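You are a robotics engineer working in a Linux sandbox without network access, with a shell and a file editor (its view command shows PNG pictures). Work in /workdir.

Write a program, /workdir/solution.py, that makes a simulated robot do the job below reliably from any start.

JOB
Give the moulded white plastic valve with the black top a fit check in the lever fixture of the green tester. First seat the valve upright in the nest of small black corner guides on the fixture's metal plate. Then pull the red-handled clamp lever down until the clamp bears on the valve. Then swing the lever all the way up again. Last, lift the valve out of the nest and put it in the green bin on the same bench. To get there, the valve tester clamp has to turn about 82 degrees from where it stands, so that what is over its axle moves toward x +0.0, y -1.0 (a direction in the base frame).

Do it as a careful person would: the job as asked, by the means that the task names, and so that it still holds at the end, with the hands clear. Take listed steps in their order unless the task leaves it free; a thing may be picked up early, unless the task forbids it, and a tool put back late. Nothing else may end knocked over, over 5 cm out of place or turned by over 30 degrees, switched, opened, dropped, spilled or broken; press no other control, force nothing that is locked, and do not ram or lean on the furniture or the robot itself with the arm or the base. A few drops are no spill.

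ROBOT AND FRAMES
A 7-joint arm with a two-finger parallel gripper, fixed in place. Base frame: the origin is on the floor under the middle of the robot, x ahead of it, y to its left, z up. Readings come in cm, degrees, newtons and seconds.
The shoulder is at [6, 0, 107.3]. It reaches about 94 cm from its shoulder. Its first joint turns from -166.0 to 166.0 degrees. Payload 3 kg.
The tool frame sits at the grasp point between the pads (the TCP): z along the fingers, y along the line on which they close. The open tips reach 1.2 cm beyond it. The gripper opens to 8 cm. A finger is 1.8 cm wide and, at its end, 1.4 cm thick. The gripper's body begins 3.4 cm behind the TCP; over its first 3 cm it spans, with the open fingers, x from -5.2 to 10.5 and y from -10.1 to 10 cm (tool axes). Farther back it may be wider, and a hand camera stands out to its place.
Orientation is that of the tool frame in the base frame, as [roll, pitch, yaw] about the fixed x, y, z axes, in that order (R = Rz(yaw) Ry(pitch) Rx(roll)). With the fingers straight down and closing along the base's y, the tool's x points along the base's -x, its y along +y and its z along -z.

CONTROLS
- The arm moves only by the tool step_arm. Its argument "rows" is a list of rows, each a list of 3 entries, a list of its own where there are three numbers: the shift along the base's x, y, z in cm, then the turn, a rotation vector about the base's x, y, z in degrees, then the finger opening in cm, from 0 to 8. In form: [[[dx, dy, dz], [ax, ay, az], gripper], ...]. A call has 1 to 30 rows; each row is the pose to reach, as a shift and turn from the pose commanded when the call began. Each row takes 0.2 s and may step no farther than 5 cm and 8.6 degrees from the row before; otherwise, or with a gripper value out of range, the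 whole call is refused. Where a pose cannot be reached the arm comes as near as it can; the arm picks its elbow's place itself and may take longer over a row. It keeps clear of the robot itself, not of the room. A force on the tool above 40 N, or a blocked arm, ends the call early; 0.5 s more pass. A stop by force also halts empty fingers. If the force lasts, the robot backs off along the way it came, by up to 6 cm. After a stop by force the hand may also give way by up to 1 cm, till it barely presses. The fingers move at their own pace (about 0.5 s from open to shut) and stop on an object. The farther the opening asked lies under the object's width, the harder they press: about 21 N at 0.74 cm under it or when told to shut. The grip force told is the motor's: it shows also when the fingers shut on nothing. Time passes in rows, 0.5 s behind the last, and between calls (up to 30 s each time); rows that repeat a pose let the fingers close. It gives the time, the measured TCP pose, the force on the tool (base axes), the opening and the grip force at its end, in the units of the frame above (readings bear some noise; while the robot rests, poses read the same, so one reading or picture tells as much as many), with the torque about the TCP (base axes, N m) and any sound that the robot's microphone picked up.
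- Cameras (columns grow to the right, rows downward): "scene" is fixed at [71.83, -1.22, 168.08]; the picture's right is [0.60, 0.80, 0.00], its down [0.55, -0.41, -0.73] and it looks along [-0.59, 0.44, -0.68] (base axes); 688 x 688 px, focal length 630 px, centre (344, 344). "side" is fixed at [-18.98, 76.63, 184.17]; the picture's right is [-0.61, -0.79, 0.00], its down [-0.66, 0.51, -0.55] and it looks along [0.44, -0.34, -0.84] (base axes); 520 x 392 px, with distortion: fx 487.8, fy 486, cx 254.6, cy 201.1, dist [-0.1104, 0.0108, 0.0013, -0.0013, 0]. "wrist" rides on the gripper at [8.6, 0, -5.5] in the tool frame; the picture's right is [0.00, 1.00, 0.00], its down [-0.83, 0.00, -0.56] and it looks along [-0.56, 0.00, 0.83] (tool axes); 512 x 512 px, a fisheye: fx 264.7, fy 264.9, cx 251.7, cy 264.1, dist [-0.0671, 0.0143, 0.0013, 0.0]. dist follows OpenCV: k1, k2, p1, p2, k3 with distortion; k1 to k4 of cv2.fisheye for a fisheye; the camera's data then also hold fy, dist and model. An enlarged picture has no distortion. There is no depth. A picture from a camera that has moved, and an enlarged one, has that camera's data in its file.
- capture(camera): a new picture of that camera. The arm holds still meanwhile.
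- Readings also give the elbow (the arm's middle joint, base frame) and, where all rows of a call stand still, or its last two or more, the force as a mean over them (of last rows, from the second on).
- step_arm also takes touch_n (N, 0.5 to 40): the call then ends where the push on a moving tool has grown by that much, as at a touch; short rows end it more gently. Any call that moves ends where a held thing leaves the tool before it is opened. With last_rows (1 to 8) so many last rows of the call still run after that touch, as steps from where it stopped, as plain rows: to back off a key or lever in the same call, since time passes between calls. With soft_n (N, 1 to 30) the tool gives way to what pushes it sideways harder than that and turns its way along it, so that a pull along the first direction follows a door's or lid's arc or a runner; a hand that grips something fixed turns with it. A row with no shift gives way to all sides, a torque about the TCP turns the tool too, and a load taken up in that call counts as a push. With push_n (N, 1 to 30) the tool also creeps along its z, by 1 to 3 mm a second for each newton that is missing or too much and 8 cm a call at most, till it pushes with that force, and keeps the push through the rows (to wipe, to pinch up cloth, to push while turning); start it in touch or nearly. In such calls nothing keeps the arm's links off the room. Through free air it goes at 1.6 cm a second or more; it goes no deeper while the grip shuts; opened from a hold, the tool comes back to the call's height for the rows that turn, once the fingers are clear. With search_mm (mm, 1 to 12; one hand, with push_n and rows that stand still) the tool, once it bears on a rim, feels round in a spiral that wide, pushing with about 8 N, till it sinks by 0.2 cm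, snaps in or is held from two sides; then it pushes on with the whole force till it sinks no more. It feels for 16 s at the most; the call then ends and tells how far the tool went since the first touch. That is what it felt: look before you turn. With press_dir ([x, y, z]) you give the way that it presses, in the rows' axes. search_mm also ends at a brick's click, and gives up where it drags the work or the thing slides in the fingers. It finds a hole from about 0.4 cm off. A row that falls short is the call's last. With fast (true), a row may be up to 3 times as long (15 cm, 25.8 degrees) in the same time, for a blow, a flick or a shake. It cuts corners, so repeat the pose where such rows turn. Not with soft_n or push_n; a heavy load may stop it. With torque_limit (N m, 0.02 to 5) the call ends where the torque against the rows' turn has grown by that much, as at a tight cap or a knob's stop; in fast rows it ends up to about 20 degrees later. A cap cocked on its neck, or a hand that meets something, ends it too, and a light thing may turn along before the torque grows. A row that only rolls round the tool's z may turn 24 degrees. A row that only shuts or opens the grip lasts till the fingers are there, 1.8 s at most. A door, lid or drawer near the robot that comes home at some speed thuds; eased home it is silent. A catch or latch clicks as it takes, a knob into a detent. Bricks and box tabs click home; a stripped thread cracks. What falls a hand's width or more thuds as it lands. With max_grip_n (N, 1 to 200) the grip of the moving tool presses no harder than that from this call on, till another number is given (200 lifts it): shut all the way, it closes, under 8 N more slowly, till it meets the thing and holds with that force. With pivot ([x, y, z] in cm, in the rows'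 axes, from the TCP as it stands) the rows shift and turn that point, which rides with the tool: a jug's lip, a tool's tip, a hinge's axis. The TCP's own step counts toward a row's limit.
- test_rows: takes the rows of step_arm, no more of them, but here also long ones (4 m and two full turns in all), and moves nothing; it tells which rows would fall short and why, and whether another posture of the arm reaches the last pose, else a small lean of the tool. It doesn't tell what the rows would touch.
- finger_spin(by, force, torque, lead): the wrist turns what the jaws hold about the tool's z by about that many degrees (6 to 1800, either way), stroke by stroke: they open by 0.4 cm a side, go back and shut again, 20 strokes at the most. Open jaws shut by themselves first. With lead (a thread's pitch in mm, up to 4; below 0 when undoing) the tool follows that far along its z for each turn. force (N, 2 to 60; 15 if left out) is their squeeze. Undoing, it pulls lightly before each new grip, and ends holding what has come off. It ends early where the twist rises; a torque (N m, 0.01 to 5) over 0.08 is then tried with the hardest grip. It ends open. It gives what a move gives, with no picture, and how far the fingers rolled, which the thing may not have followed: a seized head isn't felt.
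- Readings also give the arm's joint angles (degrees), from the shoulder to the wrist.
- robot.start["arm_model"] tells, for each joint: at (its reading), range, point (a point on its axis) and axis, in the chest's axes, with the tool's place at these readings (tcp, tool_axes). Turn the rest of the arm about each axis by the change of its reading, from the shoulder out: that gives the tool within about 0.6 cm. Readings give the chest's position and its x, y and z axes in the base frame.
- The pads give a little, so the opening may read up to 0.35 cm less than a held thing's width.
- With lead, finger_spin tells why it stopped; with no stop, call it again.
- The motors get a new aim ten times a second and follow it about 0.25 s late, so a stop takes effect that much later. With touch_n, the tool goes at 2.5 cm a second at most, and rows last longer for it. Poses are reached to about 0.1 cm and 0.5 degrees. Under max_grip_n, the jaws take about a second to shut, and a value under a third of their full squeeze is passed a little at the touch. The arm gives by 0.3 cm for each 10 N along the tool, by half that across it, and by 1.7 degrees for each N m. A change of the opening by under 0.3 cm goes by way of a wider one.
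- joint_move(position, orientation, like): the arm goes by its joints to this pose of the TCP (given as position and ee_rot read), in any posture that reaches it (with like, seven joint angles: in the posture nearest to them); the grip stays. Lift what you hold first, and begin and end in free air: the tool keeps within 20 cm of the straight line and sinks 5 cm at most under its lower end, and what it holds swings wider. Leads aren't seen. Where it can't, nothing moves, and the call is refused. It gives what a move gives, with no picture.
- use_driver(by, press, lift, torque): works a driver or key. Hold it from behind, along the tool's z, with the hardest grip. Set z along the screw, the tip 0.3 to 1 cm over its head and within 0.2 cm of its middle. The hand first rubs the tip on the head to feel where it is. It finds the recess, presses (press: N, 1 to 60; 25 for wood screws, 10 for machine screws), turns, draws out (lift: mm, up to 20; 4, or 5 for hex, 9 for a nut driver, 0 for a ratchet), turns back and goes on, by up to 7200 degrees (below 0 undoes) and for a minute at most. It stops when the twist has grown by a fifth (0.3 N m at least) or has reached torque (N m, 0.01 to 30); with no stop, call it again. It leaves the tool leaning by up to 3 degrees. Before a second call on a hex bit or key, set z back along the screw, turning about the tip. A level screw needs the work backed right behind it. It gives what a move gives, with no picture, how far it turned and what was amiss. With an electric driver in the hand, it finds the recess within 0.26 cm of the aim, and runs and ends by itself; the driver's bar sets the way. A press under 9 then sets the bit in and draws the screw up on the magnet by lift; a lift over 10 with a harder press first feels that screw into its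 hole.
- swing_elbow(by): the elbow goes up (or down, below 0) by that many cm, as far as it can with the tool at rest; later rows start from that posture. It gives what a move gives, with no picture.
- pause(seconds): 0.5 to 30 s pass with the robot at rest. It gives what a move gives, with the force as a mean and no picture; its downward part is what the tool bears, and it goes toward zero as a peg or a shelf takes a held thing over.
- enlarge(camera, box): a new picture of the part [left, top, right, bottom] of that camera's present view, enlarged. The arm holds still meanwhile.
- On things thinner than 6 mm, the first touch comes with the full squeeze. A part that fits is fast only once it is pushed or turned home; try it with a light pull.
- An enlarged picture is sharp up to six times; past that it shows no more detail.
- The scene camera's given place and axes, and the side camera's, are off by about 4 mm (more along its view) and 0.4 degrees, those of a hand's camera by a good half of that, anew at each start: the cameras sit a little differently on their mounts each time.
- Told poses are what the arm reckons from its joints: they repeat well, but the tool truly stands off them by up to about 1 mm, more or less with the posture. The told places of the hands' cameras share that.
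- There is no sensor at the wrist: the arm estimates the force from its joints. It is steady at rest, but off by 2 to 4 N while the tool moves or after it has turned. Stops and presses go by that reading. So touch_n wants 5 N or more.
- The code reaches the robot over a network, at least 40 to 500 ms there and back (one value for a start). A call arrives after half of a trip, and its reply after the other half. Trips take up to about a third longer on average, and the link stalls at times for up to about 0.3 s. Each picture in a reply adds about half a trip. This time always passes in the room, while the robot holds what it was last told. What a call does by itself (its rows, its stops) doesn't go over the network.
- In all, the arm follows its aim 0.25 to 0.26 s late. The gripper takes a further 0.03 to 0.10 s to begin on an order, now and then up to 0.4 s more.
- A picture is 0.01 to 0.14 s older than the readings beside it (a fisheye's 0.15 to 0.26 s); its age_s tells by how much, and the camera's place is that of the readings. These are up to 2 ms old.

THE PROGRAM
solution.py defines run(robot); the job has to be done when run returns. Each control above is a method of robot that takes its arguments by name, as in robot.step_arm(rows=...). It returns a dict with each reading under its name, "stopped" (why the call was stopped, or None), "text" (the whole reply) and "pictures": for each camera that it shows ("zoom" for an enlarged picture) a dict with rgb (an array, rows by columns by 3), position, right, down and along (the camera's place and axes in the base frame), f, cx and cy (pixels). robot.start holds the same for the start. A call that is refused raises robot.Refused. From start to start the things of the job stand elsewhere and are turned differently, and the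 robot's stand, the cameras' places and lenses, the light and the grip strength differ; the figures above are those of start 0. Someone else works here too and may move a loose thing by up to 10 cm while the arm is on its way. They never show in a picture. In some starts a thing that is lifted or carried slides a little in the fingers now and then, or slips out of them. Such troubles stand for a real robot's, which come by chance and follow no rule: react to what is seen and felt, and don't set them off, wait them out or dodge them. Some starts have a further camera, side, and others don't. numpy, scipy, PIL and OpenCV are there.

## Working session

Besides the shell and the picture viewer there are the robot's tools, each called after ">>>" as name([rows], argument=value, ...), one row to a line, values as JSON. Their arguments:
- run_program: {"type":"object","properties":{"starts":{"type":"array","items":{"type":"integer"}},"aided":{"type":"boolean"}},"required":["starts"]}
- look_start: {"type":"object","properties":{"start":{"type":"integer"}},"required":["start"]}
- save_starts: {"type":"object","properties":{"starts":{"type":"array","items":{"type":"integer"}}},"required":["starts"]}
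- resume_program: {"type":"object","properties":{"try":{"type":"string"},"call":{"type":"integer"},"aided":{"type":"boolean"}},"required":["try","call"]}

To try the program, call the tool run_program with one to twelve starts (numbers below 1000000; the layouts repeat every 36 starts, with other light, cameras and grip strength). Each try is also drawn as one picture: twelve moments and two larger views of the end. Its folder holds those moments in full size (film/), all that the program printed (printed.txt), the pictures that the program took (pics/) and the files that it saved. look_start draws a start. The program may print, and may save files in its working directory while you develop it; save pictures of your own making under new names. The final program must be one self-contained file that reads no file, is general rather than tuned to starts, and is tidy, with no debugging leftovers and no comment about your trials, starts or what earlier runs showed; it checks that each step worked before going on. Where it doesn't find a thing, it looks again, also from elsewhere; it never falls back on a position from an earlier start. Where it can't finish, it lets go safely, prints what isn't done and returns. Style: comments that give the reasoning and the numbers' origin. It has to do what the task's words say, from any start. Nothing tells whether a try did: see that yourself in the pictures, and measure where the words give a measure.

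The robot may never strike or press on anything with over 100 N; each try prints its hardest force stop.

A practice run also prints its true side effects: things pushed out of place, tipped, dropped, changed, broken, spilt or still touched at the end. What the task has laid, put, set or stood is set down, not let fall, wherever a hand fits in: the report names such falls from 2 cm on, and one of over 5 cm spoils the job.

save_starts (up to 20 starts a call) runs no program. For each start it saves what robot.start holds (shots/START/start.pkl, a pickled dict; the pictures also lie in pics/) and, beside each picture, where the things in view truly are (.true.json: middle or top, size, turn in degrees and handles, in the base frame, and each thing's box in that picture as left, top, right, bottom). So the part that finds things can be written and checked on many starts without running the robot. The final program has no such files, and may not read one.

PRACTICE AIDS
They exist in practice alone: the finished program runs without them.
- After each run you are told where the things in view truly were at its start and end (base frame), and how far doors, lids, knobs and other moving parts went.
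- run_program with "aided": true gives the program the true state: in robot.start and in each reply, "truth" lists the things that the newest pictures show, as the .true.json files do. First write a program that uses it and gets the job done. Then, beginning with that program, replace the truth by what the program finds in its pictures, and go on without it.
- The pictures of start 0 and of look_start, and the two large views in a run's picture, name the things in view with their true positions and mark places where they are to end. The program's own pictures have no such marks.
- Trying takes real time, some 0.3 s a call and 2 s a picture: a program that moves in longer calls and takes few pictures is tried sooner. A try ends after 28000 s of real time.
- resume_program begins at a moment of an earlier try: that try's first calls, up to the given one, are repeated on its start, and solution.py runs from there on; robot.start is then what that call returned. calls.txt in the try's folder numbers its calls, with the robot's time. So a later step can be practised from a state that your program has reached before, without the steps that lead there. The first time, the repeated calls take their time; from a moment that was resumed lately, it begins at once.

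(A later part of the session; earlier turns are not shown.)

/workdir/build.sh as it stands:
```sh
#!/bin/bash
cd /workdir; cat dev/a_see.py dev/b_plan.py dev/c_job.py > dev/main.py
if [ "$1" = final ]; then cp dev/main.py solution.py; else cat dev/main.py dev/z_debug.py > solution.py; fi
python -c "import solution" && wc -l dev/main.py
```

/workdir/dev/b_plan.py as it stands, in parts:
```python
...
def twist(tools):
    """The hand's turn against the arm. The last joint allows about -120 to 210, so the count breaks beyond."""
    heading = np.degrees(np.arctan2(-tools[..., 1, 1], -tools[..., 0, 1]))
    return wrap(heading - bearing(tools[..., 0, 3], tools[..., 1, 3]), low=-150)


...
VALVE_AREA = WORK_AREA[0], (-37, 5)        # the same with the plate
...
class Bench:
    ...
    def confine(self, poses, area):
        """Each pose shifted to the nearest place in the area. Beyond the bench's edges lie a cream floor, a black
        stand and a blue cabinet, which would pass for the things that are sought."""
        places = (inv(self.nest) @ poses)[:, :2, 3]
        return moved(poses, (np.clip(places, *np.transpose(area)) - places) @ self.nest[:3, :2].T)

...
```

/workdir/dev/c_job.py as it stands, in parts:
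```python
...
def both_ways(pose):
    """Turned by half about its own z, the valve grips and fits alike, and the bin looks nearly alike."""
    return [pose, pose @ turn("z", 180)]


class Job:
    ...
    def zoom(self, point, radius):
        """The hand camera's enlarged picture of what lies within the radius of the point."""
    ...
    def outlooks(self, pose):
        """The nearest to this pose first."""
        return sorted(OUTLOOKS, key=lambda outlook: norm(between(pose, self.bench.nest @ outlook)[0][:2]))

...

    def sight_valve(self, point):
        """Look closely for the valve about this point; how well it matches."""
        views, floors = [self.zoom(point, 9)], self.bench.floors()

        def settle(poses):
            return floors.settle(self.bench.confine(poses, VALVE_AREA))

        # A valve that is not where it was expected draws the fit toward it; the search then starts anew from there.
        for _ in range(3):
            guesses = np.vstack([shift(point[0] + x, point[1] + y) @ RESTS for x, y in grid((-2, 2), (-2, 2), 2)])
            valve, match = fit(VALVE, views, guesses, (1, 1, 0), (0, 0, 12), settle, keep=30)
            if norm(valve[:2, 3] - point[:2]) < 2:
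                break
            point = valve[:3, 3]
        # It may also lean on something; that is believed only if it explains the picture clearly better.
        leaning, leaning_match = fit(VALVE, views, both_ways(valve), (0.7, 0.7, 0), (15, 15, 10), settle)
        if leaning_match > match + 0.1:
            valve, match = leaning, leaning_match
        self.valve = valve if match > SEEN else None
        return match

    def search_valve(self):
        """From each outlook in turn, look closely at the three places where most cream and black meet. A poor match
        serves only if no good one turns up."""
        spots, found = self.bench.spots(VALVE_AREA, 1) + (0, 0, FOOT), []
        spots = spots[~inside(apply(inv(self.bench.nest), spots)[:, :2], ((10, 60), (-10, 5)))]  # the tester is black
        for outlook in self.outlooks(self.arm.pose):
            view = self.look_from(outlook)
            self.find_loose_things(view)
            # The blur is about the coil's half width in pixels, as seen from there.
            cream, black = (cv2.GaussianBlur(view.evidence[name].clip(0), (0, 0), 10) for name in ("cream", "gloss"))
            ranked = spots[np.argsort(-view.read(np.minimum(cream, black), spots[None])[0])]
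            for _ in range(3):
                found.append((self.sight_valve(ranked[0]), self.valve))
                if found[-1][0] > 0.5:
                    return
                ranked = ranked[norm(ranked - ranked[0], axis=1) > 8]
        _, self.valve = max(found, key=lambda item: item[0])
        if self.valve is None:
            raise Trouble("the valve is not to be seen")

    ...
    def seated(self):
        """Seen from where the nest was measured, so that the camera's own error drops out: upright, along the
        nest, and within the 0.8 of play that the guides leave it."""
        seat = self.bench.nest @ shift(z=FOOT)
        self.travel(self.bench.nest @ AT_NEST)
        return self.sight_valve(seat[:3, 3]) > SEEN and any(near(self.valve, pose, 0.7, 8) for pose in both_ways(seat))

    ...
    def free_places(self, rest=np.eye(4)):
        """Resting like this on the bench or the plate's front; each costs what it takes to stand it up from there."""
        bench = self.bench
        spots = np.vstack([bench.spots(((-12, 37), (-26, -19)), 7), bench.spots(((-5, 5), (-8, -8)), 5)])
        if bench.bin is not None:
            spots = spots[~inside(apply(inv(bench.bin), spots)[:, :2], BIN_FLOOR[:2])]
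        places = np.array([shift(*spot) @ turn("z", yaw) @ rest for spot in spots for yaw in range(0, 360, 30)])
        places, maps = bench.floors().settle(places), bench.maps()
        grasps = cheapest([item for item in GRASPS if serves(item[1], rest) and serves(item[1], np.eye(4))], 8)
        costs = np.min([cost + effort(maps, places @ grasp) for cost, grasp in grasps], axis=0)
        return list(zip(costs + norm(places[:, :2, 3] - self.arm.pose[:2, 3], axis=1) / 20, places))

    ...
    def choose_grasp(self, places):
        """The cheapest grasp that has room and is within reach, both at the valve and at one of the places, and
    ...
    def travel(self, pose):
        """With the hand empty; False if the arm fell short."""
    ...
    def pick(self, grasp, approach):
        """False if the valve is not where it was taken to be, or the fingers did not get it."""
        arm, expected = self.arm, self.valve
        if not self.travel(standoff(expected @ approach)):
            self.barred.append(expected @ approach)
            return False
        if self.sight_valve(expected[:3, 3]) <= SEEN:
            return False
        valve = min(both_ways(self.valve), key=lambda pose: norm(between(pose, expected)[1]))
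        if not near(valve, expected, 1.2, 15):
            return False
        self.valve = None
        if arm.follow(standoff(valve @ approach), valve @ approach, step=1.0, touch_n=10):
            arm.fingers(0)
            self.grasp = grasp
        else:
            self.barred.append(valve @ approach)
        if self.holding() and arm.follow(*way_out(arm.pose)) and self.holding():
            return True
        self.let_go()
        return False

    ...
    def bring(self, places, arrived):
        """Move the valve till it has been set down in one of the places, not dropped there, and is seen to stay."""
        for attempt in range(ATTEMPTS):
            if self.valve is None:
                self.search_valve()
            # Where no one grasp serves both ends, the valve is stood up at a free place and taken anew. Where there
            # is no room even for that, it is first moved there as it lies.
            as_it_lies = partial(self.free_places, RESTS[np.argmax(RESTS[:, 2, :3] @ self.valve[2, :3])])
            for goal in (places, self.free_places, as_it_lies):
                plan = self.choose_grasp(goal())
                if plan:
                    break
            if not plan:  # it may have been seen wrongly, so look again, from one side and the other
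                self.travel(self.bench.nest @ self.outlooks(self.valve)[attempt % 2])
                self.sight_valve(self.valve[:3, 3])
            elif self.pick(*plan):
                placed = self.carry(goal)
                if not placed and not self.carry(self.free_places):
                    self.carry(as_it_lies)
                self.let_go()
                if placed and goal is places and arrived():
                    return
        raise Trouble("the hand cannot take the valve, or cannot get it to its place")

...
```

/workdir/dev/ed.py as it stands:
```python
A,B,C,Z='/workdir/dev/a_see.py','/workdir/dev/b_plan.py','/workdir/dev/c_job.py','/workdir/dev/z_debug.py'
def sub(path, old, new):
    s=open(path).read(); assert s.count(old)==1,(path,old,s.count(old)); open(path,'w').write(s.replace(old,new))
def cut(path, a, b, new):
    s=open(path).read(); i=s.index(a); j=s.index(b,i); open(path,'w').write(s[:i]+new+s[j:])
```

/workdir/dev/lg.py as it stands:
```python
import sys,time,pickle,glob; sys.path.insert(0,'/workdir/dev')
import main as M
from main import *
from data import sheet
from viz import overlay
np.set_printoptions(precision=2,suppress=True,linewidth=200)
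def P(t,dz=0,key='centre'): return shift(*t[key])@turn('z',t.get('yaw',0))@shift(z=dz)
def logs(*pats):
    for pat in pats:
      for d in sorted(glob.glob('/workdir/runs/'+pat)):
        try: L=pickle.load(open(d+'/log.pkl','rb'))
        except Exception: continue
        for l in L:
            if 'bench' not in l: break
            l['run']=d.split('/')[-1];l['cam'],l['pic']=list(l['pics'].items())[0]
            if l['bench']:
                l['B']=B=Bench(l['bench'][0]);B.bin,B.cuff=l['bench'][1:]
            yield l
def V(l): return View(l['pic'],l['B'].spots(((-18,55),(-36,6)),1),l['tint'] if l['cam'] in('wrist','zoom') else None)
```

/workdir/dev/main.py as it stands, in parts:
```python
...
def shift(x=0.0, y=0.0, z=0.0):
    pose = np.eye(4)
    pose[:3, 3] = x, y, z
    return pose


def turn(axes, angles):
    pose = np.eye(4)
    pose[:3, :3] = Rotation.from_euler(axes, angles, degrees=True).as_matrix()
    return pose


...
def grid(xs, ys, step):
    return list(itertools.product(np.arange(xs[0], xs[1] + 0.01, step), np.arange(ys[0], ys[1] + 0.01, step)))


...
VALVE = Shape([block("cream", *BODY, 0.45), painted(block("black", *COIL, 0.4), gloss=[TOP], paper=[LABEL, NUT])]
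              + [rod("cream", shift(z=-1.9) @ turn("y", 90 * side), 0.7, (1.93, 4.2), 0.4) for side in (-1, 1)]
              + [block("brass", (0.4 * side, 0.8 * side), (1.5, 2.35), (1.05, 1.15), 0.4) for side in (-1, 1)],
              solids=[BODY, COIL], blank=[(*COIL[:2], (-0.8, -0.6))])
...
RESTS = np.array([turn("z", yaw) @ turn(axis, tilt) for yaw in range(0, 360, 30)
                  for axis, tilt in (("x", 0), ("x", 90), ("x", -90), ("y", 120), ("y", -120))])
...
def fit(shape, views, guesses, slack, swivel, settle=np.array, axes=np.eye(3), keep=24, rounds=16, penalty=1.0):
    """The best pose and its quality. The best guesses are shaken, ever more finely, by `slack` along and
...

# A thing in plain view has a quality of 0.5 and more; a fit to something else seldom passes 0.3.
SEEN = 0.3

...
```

```bash
cd /workdir/dev && python - <<'E'
from ed import *
sub(A,'''# A thing in plain view has a quality of 0.5 and more; a fit to something else seldom passes 0.3.
SEEN = 0.3''','''# A thing in plain view has a quality of 0.5 and more; a fit to something else seldom passes 0.3.
SEEN, SURE = 0.3, 0.5''')
cut(C,'    def sight_valve(self, point):','    def search_valve','''    def sight_valve(self, point):
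        """Look closely for the valve about this point; how well it matches, or 0. A poor match counts only where
        it bears out what was expected."""
        views, floors, centre = [self.zoom(point, 9)], self.bench.floors(), point[:2]

        def settle(poses):
            return floors.settle(self.bench.confine(poses, VALVE_AREA))

        # A valve that is not where it was expected draws the fit toward it; the search then starts anew from there.
        for _ in range(3):
            guesses = np.vstack([shift(*centre + offset) @ RESTS for offset in grid((-2, 2), (-2, 2), 2)])
            valve, match = fit(VALVE, views, guesses, (1, 1, 0), (0, 0, 12), settle, keep=30)
            if norm(valve[:2, 3] - centre) < 2:
                break
            centre = valve[:2, 3]
        # It may also lean on something; that is believed only if it explains the picture clearly better.
        leaning, leaning_match = fit(VALVE, views, both_ways(valve), (0.7, 0.7, 0), (15, 15, 10), settle)
        if leaning_match > match + 0.1:
            valve, match = leaning, leaning_match
        believed = match > (SEEN if norm(valve[:2, 3] - point[:2]) < 3 else SURE)
        self.valve = valve if believed else None
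        return match * believed

''')
sub(C,'if found[-1][0] > 0.5:','if found[-1][0] > SURE:')
sub(C,'return self.sight_valve(seat[:3, 3]) > SEEN and any(','return self.sight_valve(seat[:3, 3]) > 0 and any(')
sub(C,'if self.sight_valve(expected[:3, 3]) <= SEEN:','if not self.sight_valve(expected[:3, 3]):')
sub(C,'for cost, grasp in grasps], axis=0)','for cost, grasp in grasps], axis=0, initial=30)')
sub(C,'''            if not plan:  # it may have been seen wrongly, so look again, from one side and the other
                self.travel(self.bench.nest @ self.outlooks(self.valve)[attempt % 2])
                self.sight_valve(self.valve[:3, 3])''','''            if not plan:  # it may have been seen wrongly, so seek it anew, from one side and the other
                self.travel(self.bench.nest @ self.outlooks(self.valve)[attempt % 2])
                self.search_valve()''')
E
cd .. && ./build.sh && cd dev && python - <<'E'
from lg import *
l=[l for l in logs('024_start39') if l['valve'] is not None][-1]
class A:
    def reaches(s,*w): return all(-120<twist(p)<210 for p in w)
j=Job.__new__(Job);j.arm=A();j.barred=[];j.bench=B=l['B'];j.arm.pose=l['tool']
for r in range(5):
  for pos in ((5,-25),(20,-28),(-2,-8)):
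    out=[]
    for yaw in range(0,360,60):
        j.valve=B.floors().settle(np.array([B.nest@shift(*pos)@turn('z',yaw)@RESTS[r]]))[0]
        rest=RESTS[np.argmax(RESTS[:,2,:3]@j.valve[2,:3])]
        for i,g in enumerate((j.nest_places,j.free_places,lambda:j.free_places(rest))):
            if j.choose_grasp(g()): break
        else: i='X'
        out.append(i)
    print(r,pos,out,flush=True)
E
```

```text
1058 dev/main.py
0 (5, -25) [0, 0, 0, 0, 0, 0]
0 (20, -28) [0, 0, 0, 0, 0, 0]
0 (-2, -8) [0, 0, 0, 0, 0, 0]
1 (5, -25) [0, 0, 0, 0, 0, 0]
1 (20, -28) [0, 0, 0, 0, 0, 0]
1 (-2, -8) [0, 1, 1, 1, 0, 0]
2 (5, -25) [0, 0, 0, 0, 0, 0]
2 (20, -28) [0, 0, 0, 0, 0, 0]
2 (-2, -8) [1, 0, 0, 0, 1, 1]
3 (5, -25) [1, 1, 2, 1, 2, 1]
3 (20, -28) [1, 1, 1, 1, 1, 1]
3 (-2, -8) ['X', 'X', 'X', 1, 1, 1]
4 (5, -25) [1, 2, 1, 1, 1, 2]
4 (20, -28) [1, 1, 1, 1, 1, 1]
4 (-2, -8) [1, 1, 1, 'X', 'X', 'X']
```

>>> run_program(starts=[39,41,42,43,44,45,46,48,49,50,51,52], aided=true)

```text
start 39: the program ran to its end; ended at 199 s after 110 calls; force stops 0; side effects: none; picture: runs/025_start39/film.png
truly, at the start (base frame, cm): solenoid valve middle [7.4, 29.6, 88.3], turned 97.0 degrees; valve tester nest top [15.0, 63.0, 87.0], turned 0.0 degrees; valve tester clamp middle [15.0, 69.5, 106.8], turned to 85.0 degrees (shut -3.0, open 85.0); parts bin middle [56.9, 42.7, 88.0], turned -75.0 degrees
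truly, at the end (base frame, cm): solenoid valve middle [57.0, 42.5, 88.6], turned -75.0 degrees; valve tester nest top [15.0, 63.0, 87.0], turned 0.0 degrees; valve tester clamp middle [15.0, 69.5, 106.8], turned to 85.0 degrees (shut -3.0, open 85.0); parts bin middle [56.9, 42.7, 88.0], turned -75.0 degrees; valve tester start button middle [47.3, 55.4, 95.0], slid to -0.0 (shut 0.0, open 0.4); valve tester air dial middle [39.5, 54.9, 95.0], turned to 0.0 degrees (shut 0.0, open 120.0); valve tester power switch middle [31.7, 54.9, 95.0], turned to 90.0 degrees (shut 0.0, open 90.0); valve tester right sealing cup middle [22.0, 63.0, 88.7], slid to -0.0 (shut 0.0, open 2.6)
truly, parts that move: valve tester clamp turns from -3 (shut) to 85 (open) degrees: 85 at the start, -0.7 to 85 on the way, 85 at the end; valve tester power switch turns from 0 (shut) to 90 (open) degrees: 90 at the start, 90 to 90 on the way, 90 at the end; valve tester air dial turns from 0 (shut) to 120 (open) degrees: 0 at the start, 0 to 0 on the way, 0 at the end; valve tester start button slides from 0 (shut) to 4 (open) mm: -0 at the start, -0 to -0 on the way, -0 at the end; valve tester right sealing cup slides from 0 (shut) to 26 (open) mm: -0 at the start, -0 to -0 on the way, -0 at the end; valve tester left sealing cup slides from 0 (shut) to 26 (open) mm: -0 at the start, -0 to -0 on the way, -0 at the end; valve bench top drawer slides from 0 (shut) to 382 (open) mm: 0 at the start, 0 to 0 on the way, 0 at the end; valve bench middle drawer slides from 0 (shut) to 382 (open) mm: 0 at the start, 0 to 0 on the way, 0 at the end
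   21 grasp ('side -0 lean 28 at [0.  0.  1.5]', 100, 'skew', 0) 2

start 41: the program ran to its end; ended at 208 s after 101 calls; force stops 0; side effects: none; picture: runs/025_start41/film.png
truly, at the start (base frame, cm): solenoid valve middle [39.3, 17.0, 88.3], turned 119.0 degrees; valve tester nest top [73.0, 20.0, 87.0], turned -90.0 degrees; valve tester clamp middle [79.5, 20.0, 106.8], turned to 85.0 degrees (shut -3.0, open 85.0); parts bin middle [50.0, -8.4, 88.0], turned 85.0 degrees
truly, at the end (base frame, cm): solenoid valve middle [50.1, -8.6, 88.6], turned 65.0 degrees; valve tester nest top [73.0, 20.0, 87.0], turned -90.0 degrees; valve tester clamp middle [79.5, 20.0, 106.8], turned to 85.0 degrees (shut -3.0, open 85.0); parts bin middle [50.0, -8.4, 88.0], turned 85.0 degrees; valve tester start button middle [65.4, -12.3, 95.0], slid to -0.0 (shut 0.0, open 0.4); valve tester air dial middle [64.9, -4.5, 95.0], turned to 0.0 degrees (shut 0.0, open 120.0); valve tester power switch middle [64.9, 3.3, 95.0], turned to 90.0 degrees (shut 0.0, open 90.0); valve tester right sealing cup middle [73.0, 13.0, 88.7], slid to -0.0 (shut 0.0, open 2.6)
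truly, parts that move: valve tester clamp turns from -3 (shut) to 85 (open) degrees: 85 at the start, -0.7 to 85 on the way, 85 at the end; valve tester power switch turns from 0 (shut) to 90 (open) degrees: 90 at the start, 90 to 90 on the way, 90 at the end; valve tester air dial turns from 0 (shut) to 120 (open) degrees: 0 at the start, 0 to 0 on the way, 0 at the end; valve tester right sealing cup slides from 0 (shut) to 26 (open) mm: -0 at the start, -0 to -0 on the way, -0 at the end; valve tester start button slides from 0 (shut) to 4 (open) mm: -0 at the start, -0 to -0 on the way, -0 at the end; valve tester left sealing cup slides from 0 (shut) to 26 (open) mm: -0 at the start, -0 to -0 on the way, -0 at the end; valve bench top drawer slides from 0 (shut) to 382 (open) mm: 0 at the start, 0 to 0 on the way, 0 at the end; valve bench middle drawer slides from 0 (shut) to 382 (open) mm: 0 at the start, 0 to 0 on the way, 0 at the end

start 42: the program ran to its end; ended at 228 s after 112 calls; force stops 0; side effects: none; picture: runs/025_start42/film.png
truly, at the start (base frame, cm): solenoid valve middle [28.9, 36.8, 88.3], turned -102.0 degrees; valve tester nest top [20.0, 63.0, 87.0], turned 0.0 degrees; valve tester clamp middle [20.0, 69.5, 106.8], turned to 85.0 degrees (shut -3.0, open 85.0); parts bin middle [57.0, 39.8, 88.0], turned 26.0 degrees
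truly, at the end (base frame, cm): solenoid valve middle [57.2, 39.7, 88.6], turned -54.0 degrees; valve tester nest top [20.0, 63.0, 87.0], turned 0.0 degrees; valve tester clamp middle [20.0, 69.5, 106.8], turned to 85.0 degrees (shut -3.0, open 85.0); parts bin middle [57.0, 39.8, 88.0], turned 26.0 degrees; valve tester start button middle [52.3, 55.4, 95.0], slid to -0.0 (shut 0.0, open 0.4); valve tester air dial middle [44.5, 54.9, 95.0], turned to 0.0 degrees (shut 0.0, open 120.0); valve tester power switch middle [36.7, 54.9, 95.0], turned to 90.0 degrees (shut 0.0, open 90.0)
truly, parts that move: valve tester clamp turns from -3 (shut) to 85 (open) degrees: 85 at the start, -0.7 to 85 on the way, 85 at the end; valve tester power switch turns from 0 (shut) to 90 (open) degrees: 90 at the start, 90 to 90 on the way, 90 at the end; valve tester air dial turns from 0 (shut) to 120 (open) degrees: 0 at the start, 0 to 0 on the way, 0 at the end; valve tester start button slides from 0 (shut) to 4 (open) mm: -0 at the start, -0 to -0 on the way, -0 at the end; valve tester right sealing cup slides from 0 (shut) to 26 (open) mm: -0 at the start, -0 to -0 on the way, -0 at the end; valve tester left sealing cup slides from 0 (shut) to 26 (open) mm: -0 at the start, -0 to -0 on the way, -0 at the end; valve bench top drawer slides from 0 (shut) to 382 (open) mm: 0 at the start, 0 to 0 on the way, 0 at the end; valve bench middle drawer slides from 0 (shut) to 382 (open) mm: 0 at the start, 0 to 0 on the way, 0 at the end
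   32 valve [0.0, 0.0, 0.0] None 
   32 pick False 6.00 [  71.   -6.  -19.  142.   14.   52. -125.] 0.00

start 43: the program ran to its end; ended at 204 s after 110 calls; force stops 0; side effects: none; picture: runs/025_start43/film.png
truly, at the start (base frame, cm): solenoid valve middle [11.2, 43.1, 88.3], turned -31.0 degrees; valve tester nest top [15.0, 63.0, 87.0], turned 0.0 degrees; valve tester clamp middle [15.0, 69.5, 106.8], turned to 85.0 degrees (shut -3.0, open 85.0); parts bin middle [47.4, 43.9, 88.0], turned -9.0 degrees; hose cuff middle [1.0, 32.4, 87.7], turned 90.0 degrees; valve tester left sealing cup middle [8.0, 63.0, 88.7], slid to -0.0 (shut 0.0, open 2.6)
truly, at the end (base frame, cm): solenoid valve middle [46.8, 43.7, 88.6], turned -9.0 degrees; valve tester nest top [15.0, 63.0, 87.0], turned 0.0 degrees; valve tester clamp middle [15.0, 69.5, 106.8], turned to 85.0 degrees (shut -3.0, open 85.0); parts bin middle [47.4, 43.9, 88.0], turned -9.0 degrees; valve tester start button middle [47.3, 55.4, 95.0], slid to -0.0 (shut 0.0, open 0.4); valve tester air dial middle [39.5, 54.9, 95.0], turned to 0.0 degrees (shut 0.0, open 120.0); valve tester power switch middle [31.7, 54.9, 95.0], turned to 90.0 degrees (shut 0.0, open 90.0); valve tester right sealing cup middle [22.0, 63.0, 88.7], slid to -0.0 (shut 0.0, open 2.6)
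truly, parts that move: valve tester clamp turns from -3 (shut) to 85 (open) degrees: 85 at the start, -0.7 to 85 on the way, 85 at the end; valve tester left sealing cup slides from 0 (shut) to 26 (open) mm: -0 at the start, -0 to -0 on the way, -0 at the end; valve tester power switch turns from 0 (shut) to 90 (open) degrees: 90 at the start, 90 to 90 on the way, 90 at the end; valve tester air dial turns from 0 (shut) to 120 (open) degrees: 0 at the start, 0 to 0 on the way, 0 at the end; valve tester right sealing cup slides from 0 (shut) to 26 (open) mm: -0 at the start, -0 to -0 on the way, -0 at the end; valve tester start button slides from 0 (shut) to 4 (open) mm: -0 at the start, -0 to -0 on the way, -0 at the end; valve bench top drawer slides from 0 (shut) to 382 (open) mm: 0 at the start, 0 to 0 on the way, 0 at the end; valve bench middle drawer slides from 0 (shut) to 382 (open) mm: 0 at the start, 0 to 0 on the way, 0 at the end
   90 SHORT [ 58.  -5.  22. 141.  15.  21. -22.]  [-0.   0.3  0.6]
  147 STOP stopped in row 10: the held thing left the tool; the command [14.9 52.1 95.5]
  147 carry False 0.00 [ -0.  -11.    8.5] ya [-0.5  0.8  1. ]
  147 carry False 0.00 [ -0.  -11.    8.5] ya [-0.5  0.8  1. ]
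  147 carry False 0.00 [ -0.  -11.    8.5] ya [-0.5  0.8  1. ]

start 44: the program ran to its end; ended at 191 s after 106 calls; force stops 0; side effects: none; picture: runs/025_start44/film.png
truly, at the start (base frame, cm): solenoid valve middle [32.8, 30.6, 88.3], turned -148.0 degrees; valve tester nest top [25.0, 63.0, 87.0], turned 0.0 degrees; valve tester clamp middle [25.0, 69.5, 106.8], turned to 85.0 degrees (shut -3.0, open 85.0); parts bin middle [56.4, 41.1, 88.0], turned 43.0 degrees; hose cuff middle [16.2, 38.0, 87.7], turned 90.0 degrees; valve tester left sealing cup middle [18.0, 63.0, 88.7], slid to -0.0 (shut 0.0, open 2.6); valve tester power switch middle [41.7, 54.9, 95.0], turned to 90.0 degrees (shut 0.0, open 90.0)
truly, at the end (base frame, cm): solenoid valve middle [56.0, 40.7, 88.6], turned 143.0 degrees; valve tester nest top [25.0, 63.0, 87.0], turned 0.0 degrees; valve tester clamp middle [25.0, 69.5, 106.8], turned to 85.0 degrees (shut -3.0, open 85.0); parts bin middle [56.4, 41.1, 88.0], turned 43.0 degrees; valve tester start button middle [57.3, 55.4, 95.0], slid to -0.0 (shut 0.0, open 0.4); valve tester air dial middle [49.5, 54.9, 95.0], turned to 0.0 degrees (shut 0.0, open 120.0); valve tester power switch middle [41.7, 54.9, 95.0], turned to 90.0 degrees (shut 0.0, open 90.0); valve tester right sealing cup middle [32.0, 63.0, 88.7], slid to -0.0 (shut 0.0, open 2.6)
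truly, parts that move: valve tester clamp turns from -3 (shut) to 85 (open) degrees: 85 at the start, -0.7 to 85 on the way, 85 at the end; valve tester left sealing cup slides from 0 (shut) to 26 (open) mm: -0 at the start, -0 to -0 on the way, -0 at the end; valve tester power switch turns from 0 (shut) to 90 (open) degrees: 90 at the start, 90 to 90 on the way, 90 at the end; valve tester air dial turns from 0 (shut) to 120 (open) degrees: 0 at the start, 0 to 0 on the way, 0 at the end; valve tester start button slides from 0 (shut) to 4 (open) mm: -0 at the start, -0 to -0 on the way, -0 at the end; valve tester right sealing cup slides from 0 (shut) to 26 (open) mm: -0 at the start, -0 to -0 on the way, -0 at the end; valve bench top drawer slides from 0 (shut) to 382 (open) mm: 0 at the start, 0 to 0 on the way, 0 at the end; valve bench middle drawer slides from 0 (shut) to 382 (open) mm: 0 at the start, 0 to 0 on the way, 0 at the end
   28 pick False 6.01 [ 82. -22. -41. 156.  -1.  39. -79.] 0.00

start 45: the program ran to its end; ended at 204 s after 102 calls; force stops 0; side effects: none; picture: runs/025_start45/film.png
truly, at the start (base frame, cm): solenoid valve middle [41.8, -9.2, 88.3], turned 119.0 degrees; valve tester nest top [63.0, -20.0, 87.0], turned -90.0 degrees; valve tester clamp middle [69.5, -20.0, 106.8], turned to 85.0 degrees (shut -3.0, open 85.0); parts bin middle [32.8, -54.6, 88.0], turned 177.0 degrees
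truly, at the end (base frame, cm): solenoid valve middle [32.5, -54.3, 88.6], turned 38.0 degrees; valve tester nest top [63.0, -20.0, 87.0], turned -90.0 degrees; valve tester clamp middle [69.5, -20.0, 106.8], turned to 85.0 degrees (shut -3.0, open 85.0); parts bin middle [32.8, -54.6, 88.0], turned 178.0 degrees; valve tester start button middle [55.4, -52.3, 95.0], slid to -0.0 (shut 0.0, open 0.4); valve tester air dial middle [54.9, -44.5, 95.0], turned to 0.0 degrees (shut 0.0, open 120.0); valve tester power switch middle [54.9, -36.7, 95.0], turned to 90.0 degrees (shut 0.0, open 90.0); valve tester right sealing cup middle [63.0, -27.0, 88.7], slid to -0.0 (shut 0.0, open 2.6)
truly, parts that move: valve tester clamp turns from -3 (shut) to 85 (open) degrees: 85 at the start, -0.7 to 85 on the way, 85 at the end; valve tester power switch turns from 0 (shut) to 90 (open) degrees: 90 at the start, 90 to 90 on the way, 90 at the end; valve tester air dial turns from 0 (shut) to 120 (open) degrees: 0 at the start, 0 to 0 on the way, 0 at the end; valve tester right sealing cup slides from 0 (shut) to 26 (open) mm: -0 at the start, -0 to -0 on the way, -0 at the end; valve tester start button slides from 0 (shut) to 4 (open) mm: -0 at the start, -0 to -0 on the way, -0 at the end; valve tester left sealing cup slides from 0 (shut) to 26 (open) mm: -0 at the start, -0 to -0 on the way, -0 at the end; valve bench top drawer slides from 0 (shut) to 382 (open) mm: 0 at the start, 0 to 0 on the way, 0 at the end; valve bench middle drawer slides from 0 (shut) to 382 (open) mm: 0 at the start, 0 to 0 on the way, 0 at the end
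  102 SHORT [-39.  -9.  16. 146.  28.  24. -46.]  [ 0.1 -0.   0.8]
  152 pick False 5.99 [-36.   8.  16. 127.   5.  33. -25.] 0.00
  152 grasp ('side 180 lean 0 at [0.  0.  1.5]', 17, 'skew', 0) 54

start 46: the program ran to its end; ended at 185 s after 101 calls; force stops 0; side effects: none; picture: runs/025_start46/film.png
truly, at the start (base frame, cm): solenoid valve middle [15.7, 40.0, 88.3], turned -112.0 degrees; valve tester nest top [20.0, 68.0, 87.0], turned 0.0 degrees; valve tester clamp middle [20.0, 74.5, 106.8], turned to 85.0 degrees (shut -3.0, open 85.0); parts bin middle [56.9, 44.7, 88.0], turned -170.0 degrees
truly, at the end (base frame, cm): solenoid valve middle [57.0, 44.5, 88.6], turned 130.0 degrees; valve tester nest top [20.0, 68.0, 87.0], turned 0.0 degrees; valve tester clamp middle [20.0, 74.5, 106.8], turned to 85.0 degrees (shut -3.0, open 85.0); parts bin middle [56.9, 44.7, 88.0], turned -170.0 degrees; valve tester start button middle [52.3, 60.4, 95.0], slid to -0.0 (shut 0.0, open 0.4); valve tester air dial middle [44.5, 59.9, 95.0], turned to 0.0 degrees (shut 0.0, open 120.0); valve tester power switch middle [36.7, 59.9, 95.0], turned to 90.0 degrees (shut 0.0, open 90.0); valve tester right sealing cup middle [27.0, 68.0, 88.7], slid to -0.0 (shut 0.0, open 2.6)
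truly, parts that move: valve tester clamp turns from -3 (shut) to 85 (open) degrees: 85 at the start, -0.7 to 85 on the way, 85 at the end; valve tester power switch turns from 0 (shut) to 90 (open) degrees: 90 at the start, 90 to 90 on the way, 90 at the end; valve tester air dial turns from 0 (shut) to 120 (open) degrees: 0 at the start, 0 to 0 on the way, 0 at the end; valve tester start button slides from 0 (shut) to 4 (open) mm: -0 at the start, -0 to -0 on the way, -0 at the end; valve tester right sealing cup slides from 0 (shut) to 26 (open) mm: -0 at the start, -0 to -0 on the way, -0 at the end; valve tester left sealing cup slides from 0 (shut) to 26 (open) mm: -0 at the start, -0 to -0 on the way, -0 at the end; valve bench top drawer slides from 0 (shut) to 382 (open) mm: 0 at the start, 0 to 0 on the way, 0 at the end; valve bench middle drawer slides from 0 (shut) to 382 (open) mm: 0 at the start, 0 to 0 on the way, 0 at the end

start 48: the program ran to its end; ended at 187 s after 108 calls; force stops 0; side effects: none; picture: runs/025_start48/film.png
truly, at the start (base frame, cm): solenoid valve middle [22.2, 32.3, 88.3], turned -160.0 degrees; valve tester nest top [15.0, 63.0, 87.0], turned 0.0 degrees; valve tester clamp middle [15.0, 69.5, 106.8], turned to 85.0 degrees (shut -3.0, open 85.0); parts bin middle [57.8, 41.7, 88.0], turned 120.0 degrees; valve tester power switch middle [31.7, 54.9, 95.0], turned to 90.0 degrees (shut 0.0, open 90.0); hose cuff middle [9.7, 38.0, 87.7], turned 90.0 degrees; valve tester air dial middle [39.5, 54.9, 95.0], turned to 0.0 degrees (shut 0.0, open 120.0)
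truly, at the end (base frame, cm): solenoid valve middle [57.3, 41.6, 88.6], turned 119.0 degrees; valve tester nest top [15.0, 63.0, 87.0], turned 0.0 degrees; valve tester clamp middle [15.0, 69.5, 106.8], turned to 85.0 degrees (shut -3.0, open 85.0); parts bin middle [57.8, 41.7, 88.0], turned 120.0 degrees; valve tester start button middle [47.3, 55.4, 95.0], slid to -0.0 (shut 0.0, open 0.4); valve tester air dial middle [39.5, 54.9, 95.0], turned to 0.0 degrees (shut 0.0, open 120.0); valve tester power switch middle [31.7, 54.9, 95.0], turned to 90.0 degrees (shut 0.0, open 90.0); valve tester right sealing cup middle [22.0, 63.0, 88.7], slid to -0.0 (shut 0.0, open 2.6)
truly, parts that move: valve tester clamp turns from -3 (shut) to 85 (open) degrees: 85 at the start, -0.7 to 85 on the way, 85 at the end; valve tester power switch turns from 0 (shut) to 90 (open) degrees: 90 at the start, 90 to 90 on the way, 90 at the end; valve tester air dial turns from 0 (shut) to 120 (open) degrees: 0 at the start, 0 to 0 on the way, 0 at the end; valve tester right sealing cup slides from 0 (shut) to 26 (open) mm: -0 at the start, -0 to -0 on the way, -0 at the end; valve tester start button slides from 0 (shut) to 4 (open) mm: -0 at the start, -0 to -0 on the way, -0 at the end; valve tester left sealing cup slides from 0 (shut) to 26 (open) mm: -0 at the start, -0 to -0 on the way, -0 at the end; valve bench top drawer slides from 0 (shut) to 382 (open) mm: 0 at the start, 0 to 0 on the way, 0 at the end; valve bench middle drawer slides from 0 (shut) to 382 (open) mm: 0 at the start, 0 to 0 on the way, 0 at the end

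start 49: the program ran to its end; ended at 195 s after 100 calls; force stops 0; side effects: none; picture: runs/025_start49/film.png
truly, at the start (base frame, cm): solenoid valve middle [0.5, 32.4, 88.3], turned 87.0 degrees; valve tester nest top [15.0, 63.0, 87.0], turned 0.0 degrees; valve tester clamp middle [15.0, 69.5, 106.8], turned to 85.0 degrees (shut -3.0, open 85.0); parts bin middle [32.4, 38.1, 88.0], turned -12.0 degrees; hose cuff middle [6.3, 38.0, 87.7], turned 90.0 degrees
truly, at the end (base frame, cm): solenoid valve middle [32.7, 37.9, 88.6], turned -13.0 degrees; valve tester nest top [15.0, 63.0, 87.0], turned 0.0 degrees; valve tester clamp middle [15.0, 69.5, 106.8], turned to 85.0 degrees (shut -3.0, open 85.0); parts bin middle [32.4, 38.1, 88.0], turned -12.0 degrees; valve tester power switch middle [31.7, 54.9, 95.0], turned to 90.0 degrees (shut 0.0, open 90.0); valve tester air dial middle [39.5, 54.9, 95.0], turned to 0.0 degrees (shut 0.0, open 120.0); hose cuff middle [6.3, 38.0, 87.7], turned 90.0 degrees; valve tester start button middle [47.3, 55.4, 95.0], slid to -0.0 (shut 0.0, open 0.4); valve tester right sealing cup middle [22.0, 63.0, 88.7], slid to -0.0 (shut 0.0, open 2.6); valve tester left sealing cup middle [8.0, 63.0, 88.7], slid to -0.0 (shut 0.0, open 2.6)
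truly, parts that move: valve tester clamp turns from -3 (shut) to 85 (open) degrees: 85 at the start, -0.7 to 85 on the way, 85 at the end; valve tester power switch turns from 0 (shut) to 90 (open) degrees: 90 at the start, 90 to 90 on the way, 90 at the end; valve tester left sealing cup slides from 0 (shut) to 26 (open) mm: -0 at the start, -0 to -0 on the way, -0 at the end; valve tester right sealing cup slides from 0 (shut) to 26 (open) mm: -0 at the start, -0 to -0 on the way, -0 at the end; valve tester air dial turns from 0 (shut) to 120 (open) degrees: 0 at the start, 0 to 0 on the way, 0 at the end; valve tester start button slides from 0 (shut) to 4 (open) mm: -0 at the start, -0 to -0 on the way, -0 at the end; valve bench top drawer slides from 0 (shut) to 382 (open) mm: 0 at the start, 0 to 0 on the way, 0 at the end; valve bench middle drawer slides from 0 (shut) to 382 (open) mm: 0 at the start, 0 to 0 on the way, 0 at the end

start 50: the program ran to its end; ended at 210 s after 110 calls; force stops 0; side effects: none; picture: runs/025_start50/film.png
truly, at the start (base frame, cm): solenoid valve middle [17.3, 29.1, 88.3], turned 15.0 degrees; valve tester nest top [20.0, 63.0, 87.0], turned 0.0 degrees; valve tester clamp middle [20.0, 69.5, 106.8], turned to 85.0 degrees (shut -3.0, open 85.0); parts bin middle [56.3, 43.6, 88.0], turned 57.0 degrees; hose cuff middle [6.0, 34.6, 87.7], turned 90.0 degrees
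truly, at the end (base frame, cm): solenoid valve middle [56.8, 43.5, 88.6], turned -42.0 degrees; valve tester nest top [20.0, 63.0, 87.0], turned 0.0 degrees; valve tester clamp middle [20.0, 69.5, 106.8], turned to 85.0 degrees (shut -3.0, open 85.0); parts bin middle [56.3, 43.6, 88.0], turned 57.0 degrees; valve tester start button middle [52.3, 55.4, 95.0], slid to -0.0 (shut 0.0, open 0.4); valve tester air dial middle [44.5, 54.9, 95.0], turned to 0.0 degrees (shut 0.0, open 120.0); valve tester power switch middle [36.7, 54.9, 95.0], turned to 90.0 degrees (shut 0.0, open 90.0); valve tester right sealing cup middle [27.0, 63.0, 88.7], slid to -0.0 (shut 0.0, open 2.6)
truly, parts that move: valve tester clamp turns from -3 (shut) to 85 (open) degrees: 85 at the start, -0.7 to 85 on the way, 85 at the end; valve tester power switch turns from 0 (shut) to 90 (open) degrees: 90 at the start, 90 to 90 on the way, 90 at the end; valve tester air dial turns from 0 (shut) to 120 (open) degrees: 0 at the start, 0 to 0 on the way, 0 at the end; valve tester right sealing cup slides from 0 (shut) to 26 (open) mm: -0 at the start, -0 to -0 on the way, -0 at the end; valve tester start button slides from 0 (shut) to 4 (open) mm: -0 at the start, -0 to -0 on the way, -0 at the end; valve tester left sealing cup slides from 0 (shut) to 26 (open) mm: -0 at the start, -0 to -0 on the way, -0 at the end; valve bench top drawer slides from 0 (shut) to 382 (open) mm: 0 at the start, 0 to 0 on the way, 0 at the end; valve bench middle drawer slides from 0 (shut) to 382 (open) mm: 0 at the start, 0 to 0 on the way, 0 at the end
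   20 grasp ('side 180 lean 14 at [0.  0.  1.5]', 202, 'skew', 15) 2
   34 valve [-0.02, -0.02, 0.07] None 
   34 pick False 5.99 [ 111.  -28.  -40.  155.  -24.   63. -180.] 0.00

start 51: the program ran to its end; ended at 456 s after 211 calls; force stops 0; side effects: none; picture: runs/025_start51/film.png
truly, at the start (base frame, cm): solenoid valve middle [22.3, 33.7, 88.3], turned -82.0 degrees; valve tester nest top [20.0, 63.0, 87.0], turned 0.0 degrees; valve tester clamp middle [20.0, 69.5, 106.8], turned to 85.0 degrees (shut -3.0, open 85.0); parts bin middle [41.3, 40.3, 88.0], turned -173.0 degrees
truly, at the end (base frame, cm): solenoid valve middle [41.7, 40.3, 88.6], turned -34.0 degrees; valve tester nest top [20.0, 63.0, 87.0], turned 0.0 degrees; valve tester clamp middle [20.0, 69.5, 106.8], turned to 85.0 degrees (shut -3.0, open 85.0); parts bin middle [41.3, 40.3, 88.0], turned -173.0 degrees; valve tester start button middle [52.3, 55.4, 95.0], slid to -0.0 (shut 0.0, open 0.4); valve tester air dial middle [44.5, 54.9, 95.0], turned to 0.0 degrees (shut 0.0, open 120.0); valve tester power switch middle [36.7, 54.9, 95.0], turned to 90.0 degrees (shut 0.0, open 90.0); valve tester right sealing cup middle [27.0, 63.0, 88.7], slid to -0.0 (shut 0.0, open 2.6)
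truly, parts that move: valve tester clamp turns from -3 (shut) to 85 (open) degrees: 85 at the start, -0.8 to 85 on the way, 85 at the end; valve tester power switch turns from 0 (shut) to 90 (open) degrees: 90 at the start, 90 to 90 on the way, 90 at the end; valve tester air dial turns from 0 (shut) to 120 (open) degrees: 0 at the start, 0 to 0 on the way, 0 at the end; valve tester start button slides from 0 (shut) to 4 (open) mm: -0 at the start, -0 to -0 on the way, -0 at the end; valve tester right sealing cup slides from 0 (shut) to 26 (open) mm: -0 at the start, -0 to -0 on the way, -0 at the end; valve tester left sealing cup slides from 0 (shut) to 26 (open) mm: -0 at the start, -0 to -0 on the way, -0 at the end; valve bench top drawer slides from 0 (shut) to 382 (open) mm: 0 at the start, 0 to 0 on the way, 0 at the end; valve bench middle drawer slides from 0 (shut) to 382 (open) mm: 0 at the start, 0 to 0 on the way, 0 at the end
 left the tool; the command [15.4 45.2 93.8]
   52 carry False 0.00 [ -4.9 -17.5   6.8] ya [2.  2.3 0.3]
   52 carry False 0.00 [ -4.9 -17.5   6.8] ya [2.  2.3 0.3]
   52 carry False 0.00 [ -4.9 -17.5   6.8] ya [2.  2.3 0.3]
   59 valve [0.61, 0.61, 0.64] [ -9.2 -22.4  -0.4] yaw -47 tilt 90 err [ 0.1 -0.2] 0 ttilt 90
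   59 grasp ('side 180 lean 95 at [0.  0.7 1.4]', 139, 'skew', 0) 180
   74 valve [0.5, 0.51] [ -9.1 -22.   -0.4] yaw -48 tilt 90 err [0.2 0.2] -1 ttilt 90
   91 carry False 0.00 [ -1.3 -24.4   3.7] ya [-1.7  1.8 -1.6]
   91 carry False 0.00 [ -1.3 -24.4   3.7] ya [-1.7  1.8 -1.6]
   91 carry False 0.00 [ -1.3 -24.4   3.7] ya [-1.7  1.8 -1.6]
   98 valve [0.47, 0.47, 0.47] [ -1.8 -25.6  -0.4] yaw -100 tilt 90 err [ 0.2 -0.2] 0 ttilt 90
   98 valve [-0.25, 0.0, 0.01, 0.01] None 
   98 valve [-0.19, -0.11, -0.11, 0.11] None 
  113 valve [0.47, 0.47] [ -1.8 -25.6  -0.4] yaw -100 tilt 90 err [ 0.2 -0.3] -0 ttilt 90
  113 valve [0.06, 0.06, 0.07] None 
  113 valve [-0.43, -0.43, -0.33] None 
  127 valve [0.4, 0.42] [ -1.7 -25.6  -0.4] yaw -99 tilt 90 err [ 0.2 -0.3] 1 ttilt 90
  127 valve [-0.08, -0.04, 0.03] None 
  127 valve [-0.05, 0.04, 0.04, 0.12] None 
  127 grasp ('side -0 lean -66 at [-0.   0.6  1.8]', -84, 'skew', 0) 2
  148 valve [0.73, 0.73] [ -2.5 -25.4  -0.4] yaw -101 tilt 90 err [-0.5 -0.1] -1 ttilt 90
  158 STOP stopped in row 3: the held thing left the tool; the commande [15.2 37.9 90.4]
  161 pick False 6.02 [ 34. -28.  57. 154.  -1.  46.  99.] 0.00
  170 valve [0.57, 0.55] [ -1.9 -25.7  -0.4] yaw -103 tilt 90 err [ 0.2 -0.3] -1 ttilt 90
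  170 grasp ('side -0 lean -66 at [-0.   0.6  1.8]', -87, 'skew', 0) 2
  182 valve [0.75, 0.75] [ -2.6 -25.3  -0.4] yaw -102 tilt 90 err [-0.5  0.1] -0 ttilt 90
  191 carry False 3.19 [ -5.1 -24.8   3.3] ya [-0.5 -1.2 -4.3]
  364 STOP stopped in row 10: the held thing left the tool; the command [20.3 50.3 94.5]
  364 carry False 0.00 [  0.  -12.4   7.5] ya [ 1.1 -0.8 -2.4]
  364 carry False 0.00 [  0.  -12.4   7.5] ya [ 1.1 -0.8 -2.4]
  364 carry False 0.00 [  0.  -12.4   7.5] ya [ 1.1 -0.8 -2.4]
  371 grasp ('side -0 lean 0 at [0.  0.  1.5]', 11, 'skew', 0) 54
  406 STOP stopped in row 9: the held thing left the tool; the commande [33.9 41.6 97.3]
  406 carry False 0.00 [ 13.7 -21.1  10.3] ya [-0.3 -1.9  1.1]
  406 carry False 0.00 [ 13.7 -21.1  10.3] ya [-0.3 -1.9  1.1]
  406 carry False 0.00 [ 13.7 -21.1  10.3] ya [-0.3 -1.9  1.1]
  413 grasp ('side -0 lean 0 at [0.  0.  1.5]', 1, 'skew', 0) 54

start 52: the program ran to its end; ended at 196 s after 96 calls; force stops 0; side effects: none; picture: runs/025_start52/film.png
truly, at the start (base frame, cm): solenoid valve middle [18.9, 33.0, 88.3], turned 178.0 degrees; valve tester nest top [25.0, 63.0, 87.0], turned 0.0 degrees; valve tester clamp middle [25.0, 69.5, 106.8], turned to 85.0 degrees (shut -3.0, open 85.0); parts bin middle [43.5, 38.8, 88.0], turned -164.0 degrees
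truly, at the end (base frame, cm): solenoid valve middle [43.3, 38.8, 88.6], turned 136.0 degrees; valve tester nest top [25.0, 63.0, 87.0], turned 0.0 degrees; valve tester clamp middle [25.0, 69.5, 106.8], turned to 85.0 degrees (shut -3.0, open 85.0); parts bin middle [43.5, 38.8, 88.0], turned -164.0 degrees; valve tester power switch middle [41.7, 54.9, 95.0], turned to 90.0 degrees (shut 0.0, open 90.0); valve tester air dial middle [49.5, 54.9, 95.0], turned to 0.0 degrees (shut 0.0, open 120.0); valve tester start button middle [57.3, 55.4, 95.0], slid to -0.0 (shut 0.0, open 0.4); valve tester right sealing cup middle [32.0, 63.0, 88.7], slid to -0.0 (shut 0.0, open 2.6); valve tester left sealing cup middle [18.0, 63.0, 88.7], slid to -0.0 (shut 0.0, open 2.6); hose cuff middle [7.1, 38.0, 87.7], turned 90.0 degrees
truly, parts that move: valve tester clamp turns from -3 (shut) to 85 (open) degrees: 85 at the start, -0.7 to 85 on the way, 85 at the end; valve tester power switch turns from 0 (shut) to 90 (open) degrees: 90 at the start, 90 to 90 on the way, 90 at the end; valve tester air dial turns from 0 (shut) to 120 (open) degrees: 0 at the start, 0 to 0 on the way, 0 at the end; valve tester right sealing cup slides from 0 (shut) to 26 (open) mm: -0 at the start, -0 to -0 on the way, -0 at the end; valve tester start button slides from 0 (shut) to 4 (open) mm: -0 at the start, -0 to -0 on the way, -0 at the end; valve tester left sealing cup slides from 0 (shut) to 26 (open) mm: -0 at the start, -0 to -0 on the way, -0 at the end; valve bench top drawer slides from 0 (shut) to 382 (open) mm: 0 at the start, 0 to 0 on the way, 0 at the end; valve bench middle drawer slides from 0 (shut) to 382 (open) mm: 0 at the start, 0 to 0 on the way, 0 at the end
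```

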